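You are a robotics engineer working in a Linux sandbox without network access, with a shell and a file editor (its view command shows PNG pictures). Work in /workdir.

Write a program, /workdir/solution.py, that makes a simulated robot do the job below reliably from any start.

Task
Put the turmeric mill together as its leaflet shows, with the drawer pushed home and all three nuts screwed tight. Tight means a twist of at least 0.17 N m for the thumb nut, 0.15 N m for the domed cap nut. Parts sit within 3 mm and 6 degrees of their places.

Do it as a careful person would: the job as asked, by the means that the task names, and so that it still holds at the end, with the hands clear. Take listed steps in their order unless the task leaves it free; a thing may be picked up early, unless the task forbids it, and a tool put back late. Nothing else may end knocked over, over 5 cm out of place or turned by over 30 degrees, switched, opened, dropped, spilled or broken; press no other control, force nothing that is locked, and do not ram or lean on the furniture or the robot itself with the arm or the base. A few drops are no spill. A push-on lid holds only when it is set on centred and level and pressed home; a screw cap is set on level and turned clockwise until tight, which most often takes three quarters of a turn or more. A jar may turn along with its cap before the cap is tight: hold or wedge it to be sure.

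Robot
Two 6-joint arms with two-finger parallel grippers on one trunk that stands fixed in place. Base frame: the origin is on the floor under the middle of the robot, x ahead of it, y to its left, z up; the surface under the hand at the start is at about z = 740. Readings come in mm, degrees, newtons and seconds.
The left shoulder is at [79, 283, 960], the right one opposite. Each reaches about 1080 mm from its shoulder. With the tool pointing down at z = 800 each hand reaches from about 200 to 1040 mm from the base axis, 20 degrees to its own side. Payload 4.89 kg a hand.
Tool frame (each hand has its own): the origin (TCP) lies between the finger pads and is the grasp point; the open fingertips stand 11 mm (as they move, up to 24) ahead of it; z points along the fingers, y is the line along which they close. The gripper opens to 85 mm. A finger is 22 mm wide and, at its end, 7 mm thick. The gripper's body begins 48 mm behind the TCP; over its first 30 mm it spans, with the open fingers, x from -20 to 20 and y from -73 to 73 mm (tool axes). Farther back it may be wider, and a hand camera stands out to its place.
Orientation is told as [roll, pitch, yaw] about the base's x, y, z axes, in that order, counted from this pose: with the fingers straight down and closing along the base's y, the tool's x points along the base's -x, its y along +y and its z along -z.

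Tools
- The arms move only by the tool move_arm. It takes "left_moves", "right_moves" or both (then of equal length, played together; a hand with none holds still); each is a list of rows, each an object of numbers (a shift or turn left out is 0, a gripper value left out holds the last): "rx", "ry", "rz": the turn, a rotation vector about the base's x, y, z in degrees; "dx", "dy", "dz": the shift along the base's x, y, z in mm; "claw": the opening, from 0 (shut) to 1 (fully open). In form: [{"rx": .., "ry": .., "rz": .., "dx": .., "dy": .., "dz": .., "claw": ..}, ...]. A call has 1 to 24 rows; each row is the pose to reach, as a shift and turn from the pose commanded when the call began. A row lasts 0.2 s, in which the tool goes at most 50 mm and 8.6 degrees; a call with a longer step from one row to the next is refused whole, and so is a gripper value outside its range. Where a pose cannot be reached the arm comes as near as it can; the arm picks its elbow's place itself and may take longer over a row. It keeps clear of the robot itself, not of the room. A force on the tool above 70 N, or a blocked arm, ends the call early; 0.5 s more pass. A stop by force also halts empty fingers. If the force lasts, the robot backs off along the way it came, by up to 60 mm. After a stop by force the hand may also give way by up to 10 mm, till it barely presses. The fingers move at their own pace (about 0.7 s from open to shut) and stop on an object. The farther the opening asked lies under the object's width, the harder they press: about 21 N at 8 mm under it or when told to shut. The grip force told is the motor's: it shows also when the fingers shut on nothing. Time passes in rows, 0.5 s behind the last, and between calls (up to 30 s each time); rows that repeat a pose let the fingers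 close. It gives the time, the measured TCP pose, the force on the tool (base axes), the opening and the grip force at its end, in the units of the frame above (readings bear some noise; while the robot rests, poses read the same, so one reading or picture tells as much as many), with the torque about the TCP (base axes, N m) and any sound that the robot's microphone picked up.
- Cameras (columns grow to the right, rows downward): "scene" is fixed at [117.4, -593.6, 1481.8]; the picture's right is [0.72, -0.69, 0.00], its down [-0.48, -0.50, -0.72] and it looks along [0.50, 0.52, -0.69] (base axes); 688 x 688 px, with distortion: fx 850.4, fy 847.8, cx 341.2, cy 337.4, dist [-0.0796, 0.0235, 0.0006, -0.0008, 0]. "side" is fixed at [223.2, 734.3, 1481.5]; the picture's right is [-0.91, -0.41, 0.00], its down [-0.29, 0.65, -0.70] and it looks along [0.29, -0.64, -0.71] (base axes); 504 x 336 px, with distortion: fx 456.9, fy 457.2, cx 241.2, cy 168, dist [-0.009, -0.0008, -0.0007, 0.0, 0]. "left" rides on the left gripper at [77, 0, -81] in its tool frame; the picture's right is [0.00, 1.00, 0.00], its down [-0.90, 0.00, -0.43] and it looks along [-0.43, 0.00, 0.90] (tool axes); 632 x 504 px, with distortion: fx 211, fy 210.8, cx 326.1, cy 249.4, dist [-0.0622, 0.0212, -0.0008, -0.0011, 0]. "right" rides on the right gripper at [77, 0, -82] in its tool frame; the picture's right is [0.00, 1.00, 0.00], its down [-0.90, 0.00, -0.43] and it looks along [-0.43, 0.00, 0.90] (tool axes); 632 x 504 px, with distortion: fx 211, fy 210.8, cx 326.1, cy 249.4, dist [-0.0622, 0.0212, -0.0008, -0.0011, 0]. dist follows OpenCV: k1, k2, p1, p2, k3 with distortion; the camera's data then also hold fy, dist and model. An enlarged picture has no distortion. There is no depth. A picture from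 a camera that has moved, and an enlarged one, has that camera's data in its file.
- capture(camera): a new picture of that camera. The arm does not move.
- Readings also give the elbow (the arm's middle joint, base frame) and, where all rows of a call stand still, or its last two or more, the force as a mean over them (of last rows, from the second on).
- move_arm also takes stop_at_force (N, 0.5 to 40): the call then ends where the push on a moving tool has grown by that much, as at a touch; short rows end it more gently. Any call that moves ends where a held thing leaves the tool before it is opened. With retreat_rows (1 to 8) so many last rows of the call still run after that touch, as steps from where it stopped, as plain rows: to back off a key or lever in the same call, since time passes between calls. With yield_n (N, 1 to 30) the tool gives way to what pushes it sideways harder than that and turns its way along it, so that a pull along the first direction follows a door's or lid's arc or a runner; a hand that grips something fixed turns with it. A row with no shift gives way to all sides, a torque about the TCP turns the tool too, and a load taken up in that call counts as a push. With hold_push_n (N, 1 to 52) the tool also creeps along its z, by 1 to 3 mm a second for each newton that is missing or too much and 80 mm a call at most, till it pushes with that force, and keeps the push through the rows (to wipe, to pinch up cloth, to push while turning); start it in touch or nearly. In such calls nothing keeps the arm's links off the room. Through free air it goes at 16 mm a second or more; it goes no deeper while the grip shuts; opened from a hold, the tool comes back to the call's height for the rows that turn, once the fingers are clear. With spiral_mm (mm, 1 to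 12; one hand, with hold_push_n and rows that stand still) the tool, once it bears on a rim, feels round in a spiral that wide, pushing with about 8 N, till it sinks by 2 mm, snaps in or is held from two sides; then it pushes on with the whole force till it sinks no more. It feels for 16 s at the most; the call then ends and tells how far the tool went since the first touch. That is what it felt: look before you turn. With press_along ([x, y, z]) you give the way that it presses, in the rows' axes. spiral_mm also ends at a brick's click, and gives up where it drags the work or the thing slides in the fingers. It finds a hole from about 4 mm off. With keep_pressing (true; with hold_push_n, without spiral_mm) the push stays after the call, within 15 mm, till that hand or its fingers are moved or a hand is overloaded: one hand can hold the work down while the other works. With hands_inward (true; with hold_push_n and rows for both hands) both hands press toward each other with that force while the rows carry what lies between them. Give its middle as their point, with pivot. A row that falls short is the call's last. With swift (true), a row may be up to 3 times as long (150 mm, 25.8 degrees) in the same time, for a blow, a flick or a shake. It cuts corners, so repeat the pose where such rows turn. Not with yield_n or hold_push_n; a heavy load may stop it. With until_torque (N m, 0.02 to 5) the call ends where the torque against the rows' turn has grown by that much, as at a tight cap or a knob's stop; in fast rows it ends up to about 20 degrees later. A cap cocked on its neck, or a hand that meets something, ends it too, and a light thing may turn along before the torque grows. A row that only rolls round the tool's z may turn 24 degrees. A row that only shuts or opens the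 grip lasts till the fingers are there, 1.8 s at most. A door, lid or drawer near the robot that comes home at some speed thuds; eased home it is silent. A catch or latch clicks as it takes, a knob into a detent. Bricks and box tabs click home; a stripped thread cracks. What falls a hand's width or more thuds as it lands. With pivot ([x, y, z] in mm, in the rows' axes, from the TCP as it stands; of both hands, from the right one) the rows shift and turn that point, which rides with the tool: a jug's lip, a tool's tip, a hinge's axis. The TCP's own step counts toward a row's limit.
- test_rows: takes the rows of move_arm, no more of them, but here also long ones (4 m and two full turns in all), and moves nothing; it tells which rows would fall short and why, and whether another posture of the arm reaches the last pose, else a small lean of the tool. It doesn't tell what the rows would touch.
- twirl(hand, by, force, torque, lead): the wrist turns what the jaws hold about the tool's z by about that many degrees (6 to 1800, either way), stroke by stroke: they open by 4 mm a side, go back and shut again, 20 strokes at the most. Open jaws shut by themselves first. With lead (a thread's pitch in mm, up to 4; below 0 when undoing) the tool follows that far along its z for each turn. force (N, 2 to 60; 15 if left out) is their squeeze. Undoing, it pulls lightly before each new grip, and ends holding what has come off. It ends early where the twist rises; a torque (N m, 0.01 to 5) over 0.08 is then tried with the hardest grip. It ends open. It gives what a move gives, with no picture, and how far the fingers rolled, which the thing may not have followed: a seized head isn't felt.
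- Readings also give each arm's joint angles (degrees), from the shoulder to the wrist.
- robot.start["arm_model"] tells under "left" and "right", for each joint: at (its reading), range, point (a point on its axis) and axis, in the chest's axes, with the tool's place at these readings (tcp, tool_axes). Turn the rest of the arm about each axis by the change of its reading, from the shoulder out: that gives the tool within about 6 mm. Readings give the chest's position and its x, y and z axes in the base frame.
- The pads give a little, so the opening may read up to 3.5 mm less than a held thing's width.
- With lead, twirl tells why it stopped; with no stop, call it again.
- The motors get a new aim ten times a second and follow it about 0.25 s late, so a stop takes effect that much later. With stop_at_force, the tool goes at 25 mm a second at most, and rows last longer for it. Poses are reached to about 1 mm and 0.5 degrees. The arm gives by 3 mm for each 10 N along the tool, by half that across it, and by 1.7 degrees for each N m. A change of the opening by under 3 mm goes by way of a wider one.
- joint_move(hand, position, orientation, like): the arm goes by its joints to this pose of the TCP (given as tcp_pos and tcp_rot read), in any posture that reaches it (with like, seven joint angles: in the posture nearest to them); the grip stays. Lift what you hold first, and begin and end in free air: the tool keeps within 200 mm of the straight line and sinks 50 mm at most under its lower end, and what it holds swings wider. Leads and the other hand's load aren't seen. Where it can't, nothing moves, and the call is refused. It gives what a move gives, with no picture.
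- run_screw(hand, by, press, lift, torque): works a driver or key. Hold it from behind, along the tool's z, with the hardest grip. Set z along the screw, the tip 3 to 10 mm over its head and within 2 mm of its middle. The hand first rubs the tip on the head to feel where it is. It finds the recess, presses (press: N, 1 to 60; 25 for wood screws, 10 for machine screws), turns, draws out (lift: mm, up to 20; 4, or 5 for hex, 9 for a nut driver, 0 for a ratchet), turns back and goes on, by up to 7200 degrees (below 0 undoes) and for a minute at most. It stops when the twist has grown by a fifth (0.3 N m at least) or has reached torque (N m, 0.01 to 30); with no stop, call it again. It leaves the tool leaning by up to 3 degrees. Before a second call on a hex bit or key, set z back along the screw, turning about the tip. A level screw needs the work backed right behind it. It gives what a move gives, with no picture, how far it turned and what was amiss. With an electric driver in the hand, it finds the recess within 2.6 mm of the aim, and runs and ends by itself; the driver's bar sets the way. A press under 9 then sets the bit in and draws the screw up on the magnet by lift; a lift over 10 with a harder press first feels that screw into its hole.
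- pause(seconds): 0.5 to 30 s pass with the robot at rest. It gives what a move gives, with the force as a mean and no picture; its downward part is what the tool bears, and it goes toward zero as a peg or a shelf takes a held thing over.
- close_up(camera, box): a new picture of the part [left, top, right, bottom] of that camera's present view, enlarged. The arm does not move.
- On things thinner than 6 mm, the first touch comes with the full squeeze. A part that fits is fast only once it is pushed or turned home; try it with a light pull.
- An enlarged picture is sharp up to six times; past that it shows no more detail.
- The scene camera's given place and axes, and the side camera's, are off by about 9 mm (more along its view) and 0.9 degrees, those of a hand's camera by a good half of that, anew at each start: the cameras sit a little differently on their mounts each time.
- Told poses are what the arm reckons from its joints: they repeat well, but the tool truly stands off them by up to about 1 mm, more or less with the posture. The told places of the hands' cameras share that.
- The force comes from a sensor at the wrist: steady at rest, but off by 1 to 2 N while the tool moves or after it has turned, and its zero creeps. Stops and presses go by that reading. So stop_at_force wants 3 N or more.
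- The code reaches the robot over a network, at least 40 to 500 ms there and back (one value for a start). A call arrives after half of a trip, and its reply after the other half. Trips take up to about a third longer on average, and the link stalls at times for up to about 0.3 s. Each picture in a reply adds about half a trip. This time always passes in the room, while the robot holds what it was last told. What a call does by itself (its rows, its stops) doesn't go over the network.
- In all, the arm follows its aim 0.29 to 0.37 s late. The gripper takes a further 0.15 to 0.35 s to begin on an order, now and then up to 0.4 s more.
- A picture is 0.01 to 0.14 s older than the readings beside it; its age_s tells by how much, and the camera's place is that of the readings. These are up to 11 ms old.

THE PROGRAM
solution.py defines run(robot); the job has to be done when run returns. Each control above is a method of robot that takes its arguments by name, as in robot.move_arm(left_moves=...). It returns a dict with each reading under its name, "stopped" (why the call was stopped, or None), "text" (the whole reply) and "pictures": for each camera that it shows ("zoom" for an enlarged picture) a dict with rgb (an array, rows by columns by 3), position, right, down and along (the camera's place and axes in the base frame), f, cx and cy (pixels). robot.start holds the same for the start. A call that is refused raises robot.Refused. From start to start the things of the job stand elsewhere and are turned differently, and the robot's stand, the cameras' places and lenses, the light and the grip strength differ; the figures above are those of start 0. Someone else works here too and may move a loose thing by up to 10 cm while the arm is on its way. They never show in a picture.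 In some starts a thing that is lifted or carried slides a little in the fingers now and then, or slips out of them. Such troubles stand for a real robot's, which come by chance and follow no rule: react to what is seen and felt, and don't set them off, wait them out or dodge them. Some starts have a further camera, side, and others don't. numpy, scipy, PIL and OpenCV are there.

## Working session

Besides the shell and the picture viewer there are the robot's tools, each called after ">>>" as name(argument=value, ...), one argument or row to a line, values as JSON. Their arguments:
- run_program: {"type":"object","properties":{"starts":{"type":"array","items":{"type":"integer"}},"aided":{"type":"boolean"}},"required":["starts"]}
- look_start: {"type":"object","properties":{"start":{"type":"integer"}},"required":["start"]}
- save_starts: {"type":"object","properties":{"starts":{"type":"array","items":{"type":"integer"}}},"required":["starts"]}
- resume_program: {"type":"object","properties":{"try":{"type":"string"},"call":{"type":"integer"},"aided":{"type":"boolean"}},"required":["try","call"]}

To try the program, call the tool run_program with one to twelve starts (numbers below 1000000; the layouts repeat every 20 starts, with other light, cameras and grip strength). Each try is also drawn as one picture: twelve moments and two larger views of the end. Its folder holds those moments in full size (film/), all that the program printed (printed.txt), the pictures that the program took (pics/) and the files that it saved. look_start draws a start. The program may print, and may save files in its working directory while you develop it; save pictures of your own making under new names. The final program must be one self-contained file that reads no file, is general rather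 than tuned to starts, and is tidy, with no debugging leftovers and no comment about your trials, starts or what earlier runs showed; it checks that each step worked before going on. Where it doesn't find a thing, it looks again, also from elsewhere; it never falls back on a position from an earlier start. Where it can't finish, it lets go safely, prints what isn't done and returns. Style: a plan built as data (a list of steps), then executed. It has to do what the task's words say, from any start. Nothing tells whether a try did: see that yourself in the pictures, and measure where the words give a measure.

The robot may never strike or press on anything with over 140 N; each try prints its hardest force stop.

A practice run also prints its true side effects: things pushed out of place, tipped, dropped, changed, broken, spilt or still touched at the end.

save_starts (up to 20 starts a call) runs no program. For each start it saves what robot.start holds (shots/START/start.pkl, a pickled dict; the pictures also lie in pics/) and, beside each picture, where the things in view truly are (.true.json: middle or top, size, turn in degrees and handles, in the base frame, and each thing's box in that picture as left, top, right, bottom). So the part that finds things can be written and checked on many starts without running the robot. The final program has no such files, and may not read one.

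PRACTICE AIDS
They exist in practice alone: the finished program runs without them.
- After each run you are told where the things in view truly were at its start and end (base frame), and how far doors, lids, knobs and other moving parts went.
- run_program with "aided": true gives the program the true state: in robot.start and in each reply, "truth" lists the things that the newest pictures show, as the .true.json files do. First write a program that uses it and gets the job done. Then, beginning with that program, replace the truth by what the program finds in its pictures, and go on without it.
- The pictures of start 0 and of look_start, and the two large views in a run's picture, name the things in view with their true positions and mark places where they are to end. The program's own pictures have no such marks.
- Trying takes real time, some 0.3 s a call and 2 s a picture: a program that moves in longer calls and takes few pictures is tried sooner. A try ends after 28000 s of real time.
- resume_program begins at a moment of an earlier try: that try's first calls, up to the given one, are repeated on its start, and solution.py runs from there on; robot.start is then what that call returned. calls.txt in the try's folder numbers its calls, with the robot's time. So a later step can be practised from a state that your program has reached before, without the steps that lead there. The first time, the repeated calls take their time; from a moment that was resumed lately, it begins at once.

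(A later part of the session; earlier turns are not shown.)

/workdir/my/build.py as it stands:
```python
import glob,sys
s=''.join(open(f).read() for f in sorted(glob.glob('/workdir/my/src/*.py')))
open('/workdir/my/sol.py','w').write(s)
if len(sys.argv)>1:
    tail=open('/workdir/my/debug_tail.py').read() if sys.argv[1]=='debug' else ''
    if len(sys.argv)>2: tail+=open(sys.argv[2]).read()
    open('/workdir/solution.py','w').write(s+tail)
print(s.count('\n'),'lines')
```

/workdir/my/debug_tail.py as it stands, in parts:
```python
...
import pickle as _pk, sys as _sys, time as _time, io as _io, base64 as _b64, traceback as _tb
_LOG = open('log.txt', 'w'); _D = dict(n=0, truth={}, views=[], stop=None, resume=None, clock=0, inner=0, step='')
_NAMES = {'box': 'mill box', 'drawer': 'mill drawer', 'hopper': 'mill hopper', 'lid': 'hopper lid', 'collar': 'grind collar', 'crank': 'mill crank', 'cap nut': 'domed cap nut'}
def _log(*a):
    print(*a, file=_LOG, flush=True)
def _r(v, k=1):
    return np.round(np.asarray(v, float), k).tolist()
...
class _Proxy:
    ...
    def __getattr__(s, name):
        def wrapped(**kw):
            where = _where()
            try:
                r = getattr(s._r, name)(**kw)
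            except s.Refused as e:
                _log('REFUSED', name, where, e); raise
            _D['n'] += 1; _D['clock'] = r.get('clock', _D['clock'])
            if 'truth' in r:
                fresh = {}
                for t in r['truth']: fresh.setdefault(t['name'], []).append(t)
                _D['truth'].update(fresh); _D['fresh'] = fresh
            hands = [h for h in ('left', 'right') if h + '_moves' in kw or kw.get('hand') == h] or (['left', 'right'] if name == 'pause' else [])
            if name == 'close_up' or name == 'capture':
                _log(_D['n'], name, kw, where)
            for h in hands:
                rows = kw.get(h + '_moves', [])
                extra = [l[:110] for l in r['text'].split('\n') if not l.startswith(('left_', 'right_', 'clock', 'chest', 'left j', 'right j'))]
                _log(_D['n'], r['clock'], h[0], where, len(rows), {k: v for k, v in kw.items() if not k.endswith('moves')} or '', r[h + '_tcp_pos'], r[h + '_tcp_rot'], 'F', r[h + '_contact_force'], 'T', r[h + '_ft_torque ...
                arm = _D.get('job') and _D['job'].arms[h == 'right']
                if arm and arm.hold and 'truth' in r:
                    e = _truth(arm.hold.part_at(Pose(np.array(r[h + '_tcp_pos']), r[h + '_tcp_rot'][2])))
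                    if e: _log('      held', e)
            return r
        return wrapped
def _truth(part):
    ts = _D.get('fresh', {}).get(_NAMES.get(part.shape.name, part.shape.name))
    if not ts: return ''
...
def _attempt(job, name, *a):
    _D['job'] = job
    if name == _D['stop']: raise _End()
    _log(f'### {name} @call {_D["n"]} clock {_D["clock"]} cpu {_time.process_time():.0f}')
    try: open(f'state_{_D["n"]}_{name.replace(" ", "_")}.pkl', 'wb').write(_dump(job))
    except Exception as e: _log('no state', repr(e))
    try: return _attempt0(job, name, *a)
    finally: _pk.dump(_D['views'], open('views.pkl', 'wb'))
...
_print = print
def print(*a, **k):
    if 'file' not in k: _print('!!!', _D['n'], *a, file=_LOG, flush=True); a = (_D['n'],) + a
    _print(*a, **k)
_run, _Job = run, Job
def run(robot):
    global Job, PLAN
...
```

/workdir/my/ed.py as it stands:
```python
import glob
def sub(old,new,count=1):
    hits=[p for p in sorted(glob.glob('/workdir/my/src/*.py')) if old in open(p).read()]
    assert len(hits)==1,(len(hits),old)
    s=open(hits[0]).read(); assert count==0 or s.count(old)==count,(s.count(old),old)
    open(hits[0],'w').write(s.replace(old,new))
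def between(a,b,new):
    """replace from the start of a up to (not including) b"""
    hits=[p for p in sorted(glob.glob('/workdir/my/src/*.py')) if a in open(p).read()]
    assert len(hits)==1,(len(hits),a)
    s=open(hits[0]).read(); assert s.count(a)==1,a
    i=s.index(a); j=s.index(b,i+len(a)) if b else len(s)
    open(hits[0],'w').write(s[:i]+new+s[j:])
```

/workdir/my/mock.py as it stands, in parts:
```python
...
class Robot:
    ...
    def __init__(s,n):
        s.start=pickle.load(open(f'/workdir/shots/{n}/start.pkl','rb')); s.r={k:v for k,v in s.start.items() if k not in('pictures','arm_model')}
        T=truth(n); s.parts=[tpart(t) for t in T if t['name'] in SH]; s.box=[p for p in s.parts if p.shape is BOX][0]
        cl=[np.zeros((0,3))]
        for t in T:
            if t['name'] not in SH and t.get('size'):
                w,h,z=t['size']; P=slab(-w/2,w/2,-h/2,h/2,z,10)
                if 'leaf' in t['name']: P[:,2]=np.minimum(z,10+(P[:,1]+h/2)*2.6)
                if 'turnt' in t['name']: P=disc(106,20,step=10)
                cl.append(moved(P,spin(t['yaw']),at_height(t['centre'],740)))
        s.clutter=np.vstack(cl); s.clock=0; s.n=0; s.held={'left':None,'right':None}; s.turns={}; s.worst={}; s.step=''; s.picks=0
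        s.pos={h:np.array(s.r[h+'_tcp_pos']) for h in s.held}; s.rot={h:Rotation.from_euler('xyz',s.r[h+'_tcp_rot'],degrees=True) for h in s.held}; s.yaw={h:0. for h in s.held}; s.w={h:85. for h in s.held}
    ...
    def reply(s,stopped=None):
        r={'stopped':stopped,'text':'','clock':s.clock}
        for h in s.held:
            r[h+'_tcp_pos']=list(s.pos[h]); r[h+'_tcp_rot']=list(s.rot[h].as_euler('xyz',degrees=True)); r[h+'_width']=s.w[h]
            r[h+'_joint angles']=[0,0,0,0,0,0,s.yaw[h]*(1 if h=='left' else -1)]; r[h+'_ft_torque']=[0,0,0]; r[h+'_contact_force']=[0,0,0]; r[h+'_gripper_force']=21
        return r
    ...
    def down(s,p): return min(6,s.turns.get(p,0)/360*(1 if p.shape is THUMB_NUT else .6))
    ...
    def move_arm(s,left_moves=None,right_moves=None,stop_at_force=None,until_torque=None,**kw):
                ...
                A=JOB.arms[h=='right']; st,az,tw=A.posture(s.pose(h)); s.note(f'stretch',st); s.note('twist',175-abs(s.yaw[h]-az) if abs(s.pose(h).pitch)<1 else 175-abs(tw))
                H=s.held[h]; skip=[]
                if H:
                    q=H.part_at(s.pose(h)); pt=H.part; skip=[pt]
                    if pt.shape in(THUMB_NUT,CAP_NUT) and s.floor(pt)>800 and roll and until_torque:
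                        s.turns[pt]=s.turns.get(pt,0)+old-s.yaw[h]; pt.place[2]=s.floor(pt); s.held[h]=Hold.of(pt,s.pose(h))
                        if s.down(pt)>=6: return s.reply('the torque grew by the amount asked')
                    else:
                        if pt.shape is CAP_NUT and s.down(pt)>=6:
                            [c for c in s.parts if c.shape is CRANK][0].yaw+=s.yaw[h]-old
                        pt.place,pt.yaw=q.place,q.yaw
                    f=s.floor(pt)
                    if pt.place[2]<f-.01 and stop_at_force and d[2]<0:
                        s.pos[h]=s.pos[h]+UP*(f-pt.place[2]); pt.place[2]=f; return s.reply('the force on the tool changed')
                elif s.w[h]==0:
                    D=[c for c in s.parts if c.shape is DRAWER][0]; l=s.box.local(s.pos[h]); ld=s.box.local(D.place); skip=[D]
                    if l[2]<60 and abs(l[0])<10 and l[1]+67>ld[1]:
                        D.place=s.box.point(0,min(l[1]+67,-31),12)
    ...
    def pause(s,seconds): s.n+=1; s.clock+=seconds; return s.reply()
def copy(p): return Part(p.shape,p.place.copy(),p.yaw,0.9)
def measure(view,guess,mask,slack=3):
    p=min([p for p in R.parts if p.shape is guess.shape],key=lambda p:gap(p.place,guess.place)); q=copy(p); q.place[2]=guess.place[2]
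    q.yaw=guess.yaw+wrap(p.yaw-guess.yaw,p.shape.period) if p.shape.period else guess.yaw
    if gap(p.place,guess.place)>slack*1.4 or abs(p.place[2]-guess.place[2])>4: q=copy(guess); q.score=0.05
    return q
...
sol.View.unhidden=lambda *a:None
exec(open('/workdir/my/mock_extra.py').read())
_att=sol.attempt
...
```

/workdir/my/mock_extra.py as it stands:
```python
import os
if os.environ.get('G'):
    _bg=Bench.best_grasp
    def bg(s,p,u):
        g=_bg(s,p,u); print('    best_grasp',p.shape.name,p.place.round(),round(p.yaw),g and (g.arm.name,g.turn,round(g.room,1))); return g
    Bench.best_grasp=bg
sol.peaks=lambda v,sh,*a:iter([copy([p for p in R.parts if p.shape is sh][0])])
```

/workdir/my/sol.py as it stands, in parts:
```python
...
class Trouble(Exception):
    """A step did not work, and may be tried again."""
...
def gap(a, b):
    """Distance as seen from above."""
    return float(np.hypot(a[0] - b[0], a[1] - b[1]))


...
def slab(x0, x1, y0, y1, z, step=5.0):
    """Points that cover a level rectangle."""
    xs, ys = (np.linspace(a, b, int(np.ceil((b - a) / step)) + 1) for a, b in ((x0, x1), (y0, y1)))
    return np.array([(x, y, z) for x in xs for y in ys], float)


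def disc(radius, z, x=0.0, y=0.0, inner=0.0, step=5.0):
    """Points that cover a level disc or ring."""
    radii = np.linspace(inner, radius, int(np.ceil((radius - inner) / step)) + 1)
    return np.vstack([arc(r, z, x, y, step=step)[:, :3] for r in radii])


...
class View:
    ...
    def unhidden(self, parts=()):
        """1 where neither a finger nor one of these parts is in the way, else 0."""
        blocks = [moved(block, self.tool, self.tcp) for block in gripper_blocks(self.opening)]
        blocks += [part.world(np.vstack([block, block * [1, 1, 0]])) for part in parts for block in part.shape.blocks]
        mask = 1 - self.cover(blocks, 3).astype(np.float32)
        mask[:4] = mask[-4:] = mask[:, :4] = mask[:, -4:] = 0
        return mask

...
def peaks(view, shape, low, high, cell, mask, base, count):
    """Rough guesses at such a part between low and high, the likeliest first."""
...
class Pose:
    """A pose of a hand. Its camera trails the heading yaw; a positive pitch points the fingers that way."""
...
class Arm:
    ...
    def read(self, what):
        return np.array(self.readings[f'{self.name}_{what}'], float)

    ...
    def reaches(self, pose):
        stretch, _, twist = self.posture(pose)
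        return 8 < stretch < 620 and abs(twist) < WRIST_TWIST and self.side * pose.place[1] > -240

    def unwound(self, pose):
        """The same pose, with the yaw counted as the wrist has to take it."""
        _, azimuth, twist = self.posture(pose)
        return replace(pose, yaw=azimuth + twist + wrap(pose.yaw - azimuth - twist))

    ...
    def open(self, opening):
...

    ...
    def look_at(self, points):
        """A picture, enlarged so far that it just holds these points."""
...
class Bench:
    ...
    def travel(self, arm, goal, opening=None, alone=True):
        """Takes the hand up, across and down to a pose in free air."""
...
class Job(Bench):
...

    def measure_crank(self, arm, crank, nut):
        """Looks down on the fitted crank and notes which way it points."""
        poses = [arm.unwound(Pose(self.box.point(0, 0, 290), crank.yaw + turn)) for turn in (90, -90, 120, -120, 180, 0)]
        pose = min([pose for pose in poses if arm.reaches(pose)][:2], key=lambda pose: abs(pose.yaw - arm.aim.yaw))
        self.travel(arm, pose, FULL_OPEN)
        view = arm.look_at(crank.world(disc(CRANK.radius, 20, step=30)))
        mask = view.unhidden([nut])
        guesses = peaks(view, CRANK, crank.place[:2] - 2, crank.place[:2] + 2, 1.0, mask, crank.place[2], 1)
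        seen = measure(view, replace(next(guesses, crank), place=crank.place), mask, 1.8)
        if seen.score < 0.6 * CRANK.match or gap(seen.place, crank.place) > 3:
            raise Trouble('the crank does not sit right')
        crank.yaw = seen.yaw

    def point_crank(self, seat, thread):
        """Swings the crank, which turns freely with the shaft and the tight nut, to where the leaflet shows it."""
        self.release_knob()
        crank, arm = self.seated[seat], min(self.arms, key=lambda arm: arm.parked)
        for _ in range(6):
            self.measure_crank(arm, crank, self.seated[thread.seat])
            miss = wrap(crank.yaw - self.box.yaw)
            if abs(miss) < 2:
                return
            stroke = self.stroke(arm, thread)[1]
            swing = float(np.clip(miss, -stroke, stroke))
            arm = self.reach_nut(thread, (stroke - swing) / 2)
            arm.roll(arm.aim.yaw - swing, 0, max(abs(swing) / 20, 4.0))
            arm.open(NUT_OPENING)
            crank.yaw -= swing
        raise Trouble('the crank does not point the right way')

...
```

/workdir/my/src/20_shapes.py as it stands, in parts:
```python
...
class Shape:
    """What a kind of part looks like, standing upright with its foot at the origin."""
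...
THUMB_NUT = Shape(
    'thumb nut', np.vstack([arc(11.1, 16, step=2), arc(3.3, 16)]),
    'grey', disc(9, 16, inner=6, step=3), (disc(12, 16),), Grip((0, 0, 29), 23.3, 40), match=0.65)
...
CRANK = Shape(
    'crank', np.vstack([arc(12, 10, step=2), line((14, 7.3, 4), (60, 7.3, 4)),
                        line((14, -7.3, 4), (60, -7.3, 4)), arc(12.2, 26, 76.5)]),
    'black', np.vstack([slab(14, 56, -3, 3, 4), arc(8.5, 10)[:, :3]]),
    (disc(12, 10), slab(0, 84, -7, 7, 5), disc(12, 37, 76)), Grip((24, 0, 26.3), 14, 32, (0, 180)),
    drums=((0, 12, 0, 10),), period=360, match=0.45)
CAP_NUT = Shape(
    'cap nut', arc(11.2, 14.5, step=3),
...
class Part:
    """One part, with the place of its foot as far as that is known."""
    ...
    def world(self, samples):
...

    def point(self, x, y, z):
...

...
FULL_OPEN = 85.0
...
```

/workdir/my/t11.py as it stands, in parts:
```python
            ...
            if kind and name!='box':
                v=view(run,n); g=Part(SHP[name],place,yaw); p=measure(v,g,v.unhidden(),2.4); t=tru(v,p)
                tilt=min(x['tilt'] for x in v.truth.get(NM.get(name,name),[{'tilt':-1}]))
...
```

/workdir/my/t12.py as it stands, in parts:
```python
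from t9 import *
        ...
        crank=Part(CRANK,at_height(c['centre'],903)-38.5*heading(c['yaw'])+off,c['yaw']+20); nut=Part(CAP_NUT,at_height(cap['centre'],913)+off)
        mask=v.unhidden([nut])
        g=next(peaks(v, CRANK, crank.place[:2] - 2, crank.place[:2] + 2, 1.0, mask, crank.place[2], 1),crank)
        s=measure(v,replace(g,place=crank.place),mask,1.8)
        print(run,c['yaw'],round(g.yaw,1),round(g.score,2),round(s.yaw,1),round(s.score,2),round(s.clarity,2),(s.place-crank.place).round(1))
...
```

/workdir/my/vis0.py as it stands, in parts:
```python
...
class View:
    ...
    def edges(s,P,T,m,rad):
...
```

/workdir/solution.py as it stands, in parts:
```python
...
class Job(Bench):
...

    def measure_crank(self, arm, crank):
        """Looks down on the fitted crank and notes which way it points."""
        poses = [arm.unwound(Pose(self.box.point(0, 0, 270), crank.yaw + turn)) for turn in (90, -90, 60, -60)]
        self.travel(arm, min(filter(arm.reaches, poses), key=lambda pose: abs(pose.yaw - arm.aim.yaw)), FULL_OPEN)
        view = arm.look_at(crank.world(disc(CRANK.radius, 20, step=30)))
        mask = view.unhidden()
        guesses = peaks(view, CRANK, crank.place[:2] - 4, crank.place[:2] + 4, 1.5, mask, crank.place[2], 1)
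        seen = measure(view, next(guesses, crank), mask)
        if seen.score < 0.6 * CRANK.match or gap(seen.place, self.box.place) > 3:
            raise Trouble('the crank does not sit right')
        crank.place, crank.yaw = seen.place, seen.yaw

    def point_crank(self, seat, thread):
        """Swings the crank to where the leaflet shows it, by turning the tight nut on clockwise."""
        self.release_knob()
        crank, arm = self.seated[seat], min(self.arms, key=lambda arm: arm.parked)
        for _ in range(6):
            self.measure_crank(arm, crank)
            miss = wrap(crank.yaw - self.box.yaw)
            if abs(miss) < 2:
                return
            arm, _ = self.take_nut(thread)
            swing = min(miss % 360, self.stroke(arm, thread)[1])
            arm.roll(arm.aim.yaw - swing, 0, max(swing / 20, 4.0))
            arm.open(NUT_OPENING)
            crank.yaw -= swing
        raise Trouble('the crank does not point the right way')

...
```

View /workdir/my/a.jpg

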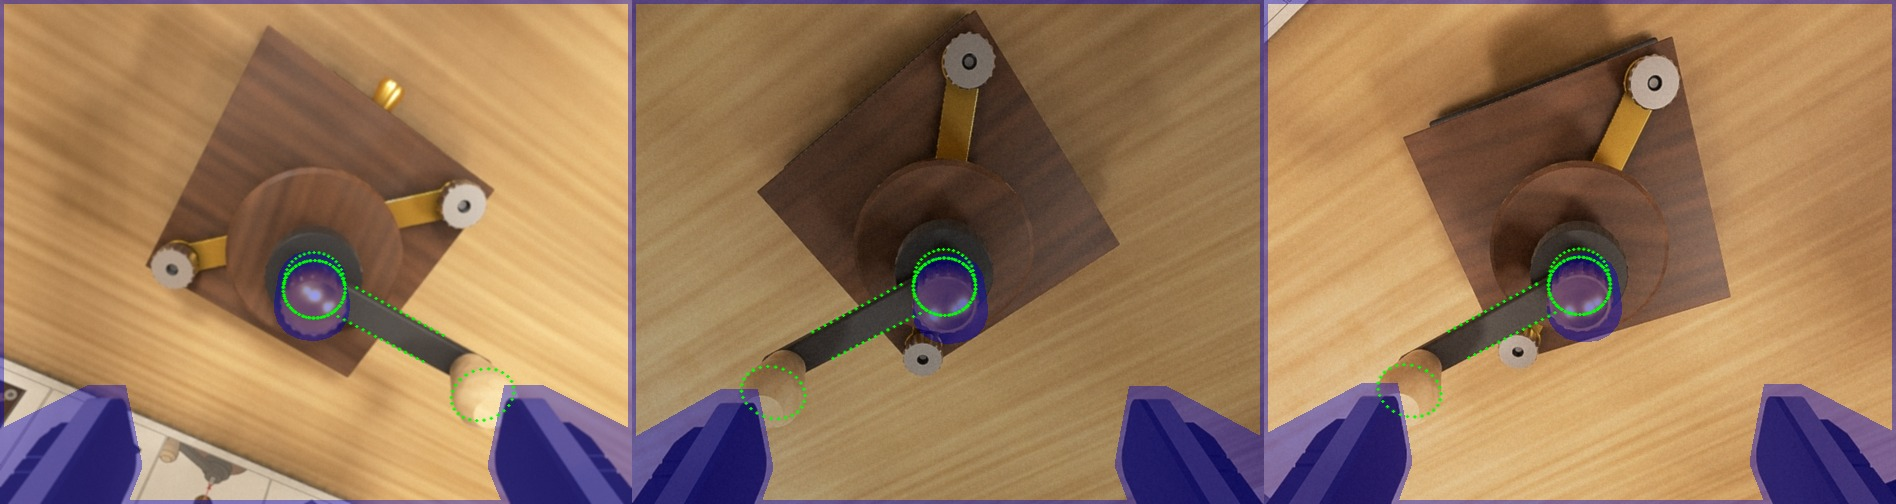

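```bash
cd /workdir/my; python3 - <<'E'
from ed import *
sub("""CAP_NUT = Shape(""","""CRANK_ARM = replace(CRANK, edges=CRANK.edges[CRANK.edges[:, 0] > 13], painted=slab(20, 56, -3, 3, 4), drums=())
CAP_NUT = Shape(""")
between("    def measure_crank(self, arm, crank, nut):","    def point_crank",'''    def measure_crank(self, arm, crank):
        """Looks down on the fitted crank and notes which way it points."""
        poses = [arm.unwound(Pose(self.box.point(0, 0, 290), crank.yaw + turn)) for turn in (90, -90, 120, -120, 180, 0)]
        pose = min([pose for pose in poses if arm.reaches(pose)][:2], key=lambda pose: abs(pose.yaw - arm.aim.yaw))
        self.travel(arm, pose, FULL_OPEN)
        view = arm.look_at(crank.world(disc(CRANK.radius, 20, step=30)))
        mask = view.unhidden()
        guess = next(peaks(view, CRANK_ARM, crank.place[:2] - 2, crank.place[:2] + 2, 1.0, mask, crank.place[2], 1), crank)
        seen = measure(view, Part(CRANK_ARM, crank.place, guess.yaw), mask, 1.8)
        if seen.score < 0.3 or gap(seen.place, crank.place) > 4:
            raise Trouble('the crank does not sit right')
        crank.yaw = seen.yaw

''')
sub("self.measure_crank(arm, crank, self.seated[thread.seat])","self.measure_crank(arm, crank)")
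s=open('t12.py').read()
s=s.replace("v.unhidden([nut])","v.unhidden()").replace("peaks(v, CRANK,","peaks(v, CRANK_ARM,").replace("replace(g,place=crank.place)","Part(CRANK_ARM,crank.place,g.yaw)")
open('t12.py','w').write(s)
# mock updates
s=open('mock.py').read()
s=s.replace("def copy(p): return Part(p.shape,p.place.copy(),p.yaw,0.9)","def copy(p): return Part(p.shape,p.place.copy(),p.yaw,0.9,0.9)")
s=s.replace("if p.shape is guess.shape]","if p.shape.name==guess.shape.name]").replace("q.score=0.05","q.score=q.clarity=0.05")
s=s.replace("r[h+'_ft_torque']=[0,0,0]","r[h+'_ft_torque']=[0,0,s.tq if s.held[h] else 0]").replace("s.picks=0","s.picks=0; s.tq=0")
s=s.replace("""                        if pt.shape is CAP_NUT and s.down(pt)>=6:
""","""                        s.tq=0.3*(pt.shape in(THUMB_NUT,CAP_NUT) and s.down(pt)>=6)
                        if pt.shape is CAP_NUT and s.down(pt)>=6 and not any(a.busy for a in JOB.arms):
""")
open('mock.py','w').write(s)
s=open('mock_extra.py').read().replace("if p.shape is sh]","if p.shape.name==sh.name]"); open('mock_extra.py','w').write(s)
E
python3 build.py; python3 t12.py; (python3 mock.py 0 1 2 3 4 5 6 7 8 9 > o1 2>&1 &  python3 mock.py 10 11 12 13 14 15 16 17 18 19 > o2 2>&1; wait); cat o1 o2 | cut -c1-220
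```

```text
1618 lines
016_start2 90.0 89.3 0.75 90.3 0.71 0.71 [0.4 0.2 0. ]
016_start2 90.0 89.3 0.75 90.3 0.71 0.71 [-0.6  0.2  0. ]
016_start2 90.0 89.3 0.75 90.2 0.7 0.7 [0.3 0.6 0. ]
016_start2 90.0 90.9 0.73 90.2 0.71 0.71 [1.4 1.1 0. ]
016_start6 90.0 89.3 0.7 90.6 0.67 0.67 [0.5 0.6 0. ]
016_start6 90.0 89.3 0.7 90.3 0.66 0.66 [-0.7  0.   0. ]
016_start6 90.0 89.3 0.7 90.5 0.67 0.67 [ 0.5 -0.5  0. ]
016_start6 90.0 89.3 0.7 90.5 0.66 0.66 [1.4 1.4 0. ]
016_start16 90.0 90.9 0.71 90.0 0.7 0.7 [0.4 0.2 0. ]
016_start16 90.0 90.9 0.71 89.8 0.7 0.7 [-0.9 -0.3  0. ]
016_start16 90.0 90.9 0.71 89.8 0.69 0.69 [ 0.2 -1.2  0. ]
016_start16 90.0 89.3 0.7 89.7 0.7 0.7 [1.1 0.6 0. ]
== 0 The mill is put together.
   clock 652 calls 341 picks 11 cpu 6 {'screw the firs|hand-hopper': (3.5, 154), 'screw the seco|hand-hopper': (3.5, 222), 'put the crank |hand-collar': (3.9, 270)}
== 1 The mill is put together.
   clock 663 calls 342 picks 11 cpu 7 {'set the ring b|hand-box': (3.8, 62), 'screw the firs|hand-hopper': (3.5, 153), 'screw the seco|hand-hopper': (3.5, 223), 'put the crank |hand-collar': (3.6, 276)}
== 2 The mill is put together.
   clock 673 calls 343 picks 11 cpu 5 {'screw the firs|hand-hopper': (3.5, 155), 'screw the seco|hand-hopper': (3.5, 223)}
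== 3 The mill is put together.
   clock 687 calls 352 picks 12 cpu 6 {'screw the firs|hand-hopper': (3.5, 155), 'screw the seco|hand-hopper': (3.5, 223), 'put the crank |hand-collar': (3.7, 286)}
== 4 The mill is put together.
   clock 682 calls 351 picks 12 cpu 6 {'set the ring b|hand-box': (3.8, 72), 'screw the firs|hand-hopper': (3.5, 165), 'screw the seco|hand-hopper': (3.5, 233), 'put the crank |hand-collar': (3.7, 286)}
== 5 The mill is put together.
   clock 667 calls 339 picks 11 cpu 5 {'set the ring b|hand-box': (3.8, 62), 'screw the firs|hand-hopper': (3.5, 153), 'screw the seco|hand-hopper': (3.5, 221), 'put the crank |hand-collar': (3.5, 274)}
== 6 The mill is put together.
   clock 661 calls 345 picks 11 cpu 5 {'set the ring b|hand-box': (3.8, 62), 'screw the firs|hand-hopper': (3.5, 154), 'screw the seco|hand-hopper': (3.5, 224), 'put the crank |hand-collar': (3.8, 280)}
== 7 The mill is put together.
   clock 660 calls 341 picks 11 cpu 27 {'set the ring b|hand-box': (3.8, 52), 'screw the firs|hand-hopper': (3.5, 144), 'screw the seco|hand-hopper': (3.5, 212), 'put the crank |hand-collar': (3.7, 276)}
== 8 The mill is put together.
   clock 640 calls 331 picks 10 cpu 7 {'set the ring b|hand-box': (3.8, 52), 'screw the firs|hand-hopper': (3.5, 143), 'screw the seco|hand-hopper': (3.5, 211), 'put the crank |hand-collar': (3.5, 264)}
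== 9 The mill is put together.
   clock 647 calls 332 picks 10 cpu 6 {'screw the firs|hand-hopper': (3.5, 146), 'screw the seco|hand-hopper': (3.5, 213), 'put the crank |hand-collar': (3.5, 267)}
== 10 The mill is put together.
   clock 664 calls 343 picks 11 cpu 5 {'set the ring b|hand-box': (3.8, 65), 'screw the firs|hand-hopper': (3.5, 158), 'screw the seco|hand-hopper': (3.5, 226), 'put the crank |hand-collar': (3.5, 278)}
== 11 The mill is put together.
   clock 641 calls 332 picks 10 cpu 5 {'screw the firs|hand-hopper': (3.5, 144), 'screw the seco|hand-hopper': (3.5, 212), 'put the crank |hand-collar': (3.6, 266)}
== 12 The mill is put together.
   clock 617 calls 324 picks 10 cpu 7 {'set the ring b|hand-box': (3.8, 53), 'screw the firs|hand-hopper': (3.5, 145), 'screw the seco|hand-hopper': (3.5, 213), 'put the crank |hand-collar': (3.7, 265)}
== 13 The mill is put together.
   clock 671 calls 345 picks 11 cpu 7 {'set the ring b|hand-box': (3.8, 67), 'screw the firs|hand-hopper': (3.5, 160), 'screw the seco|hand-hopper': (3.5, 228), 'put the crank |hand-collar': (3.5, 280)}
== 14 The mill is put together.
   clock 642 calls 331 picks 10 cpu 6 {'screw the firs|hand-hopper': (3.5, 144), 'screw the seco|hand-hopper': (3.5, 212), 'put the crank |hand-collar': (3.6, 265)}
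== 15 The mill is put together.
   clock 657 calls 338 picks 10 cpu 8 {'set the ring b|hand-box': (3.8, 59), 'screw the firs|hand-hopper': (3.5, 152), 'screw the seco|hand-hopper': (3.5, 219), 'put the crank |hand-collar': (3.9, 272)}
== 16 The mill is put together.
   clock 681 calls 351 picks 12 cpu 7 {'slide the draw|hand-box': (3.9, 38), 'screw the firs|hand-hopper': (3.5, 163), 'screw the seco|hand-hopper': (3.5, 231), 'put the crank |hand-collar': (3.6, 285)}
== 17 The mill is put together.
   clock 652 calls 335 picks 10 cpu 6 {'set the ring b|hand-box': (3.8, 54), 'screw the firs|hand-hopper': (3.5, 146), 'screw the seco|hand-hopper': (3.5, 214), 'put the crank |hand-collar': (3.7, 270)}
== 18 The mill is put together.
   clock 671 calls 342 picks 11 cpu 5 {'screw the firs|hand-hopper': (3.5, 154), 'screw the seco|hand-hopper': (3.5, 222), 'put the crank |hand-collar': (3.6, 276)}
== 19 The mill is put together.
   clock 647 calls 332 picks 10 cpu 5 {'set the ring b|hand-box': (3.8, 53), 'screw the firs|hand-hopper': (3.5, 145), 'screw the seco|hand-hopper': (3.5, 213)}
```

```bash
cd /workdir/my; python3 - <<'E'
s=open('debug_tail.py').read()
s=s.replace("""                    if e: _log('      held', e)
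""","""                    if e: _log('      held', e)
                if 'truth' in r and _D['step'].startswith(('screw', 'point', 'put the crank')) and 'roll' in where or 'hand_over' in where:
                    names = ['thumb nut'] if 'thumb' in _D['step'] else ['burr shaft', 'mill crank', 'domed cap nut']
                    _log('      T', ' | '.join(f"{t['name'][-5:]} {t['yaw']:.0f} z{t['foot_top_z'][0]:.0f} t{t['tilt']}" for n in names for t in _D['fresh'].get(n, [])))
""")
s=s.replace("""    _D['job'] = job
""","""    _D['job'] = job; _D['step'] = name; action = a[0]
    def traced(*b):
        try: return action(*b)
        except Trouble: raise
        except Exception:
            _log(_tb.format_exc()); raise
    a = (traced,) + a[1:]
""")
s=s.replace("""    if 'file' not in k: _print('!!!', _D['n'], *a, file=_LOG, flush=True); a = (_D['n'],) + a
""","""    if 'file' not in k:
        _print('!!!', _D['n'], *a, file=_LOG, flush=True); a = (_D['n'],) + a
        _print('    ALL', '; '.join(f"{n} {_r(t['centre'][:2], 0)} z{t['foot_top_z']} y{t['yaw']} t{t['tilt']}" for n, ts in _D.get('fresh', {}).items() for t in ts), file=_LOG, flush=True)
""")
s=s.replace("_D = dict(n=0, truth={},","_D = dict(n=0, truth={}, fresh={},")
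open('debug_tail.py','w').write(s)
E
python3 build.py debug; python3 -c "import ast;ast.parse(open('/workdir/solution.py').read())"
```

```text
1618 lines
```

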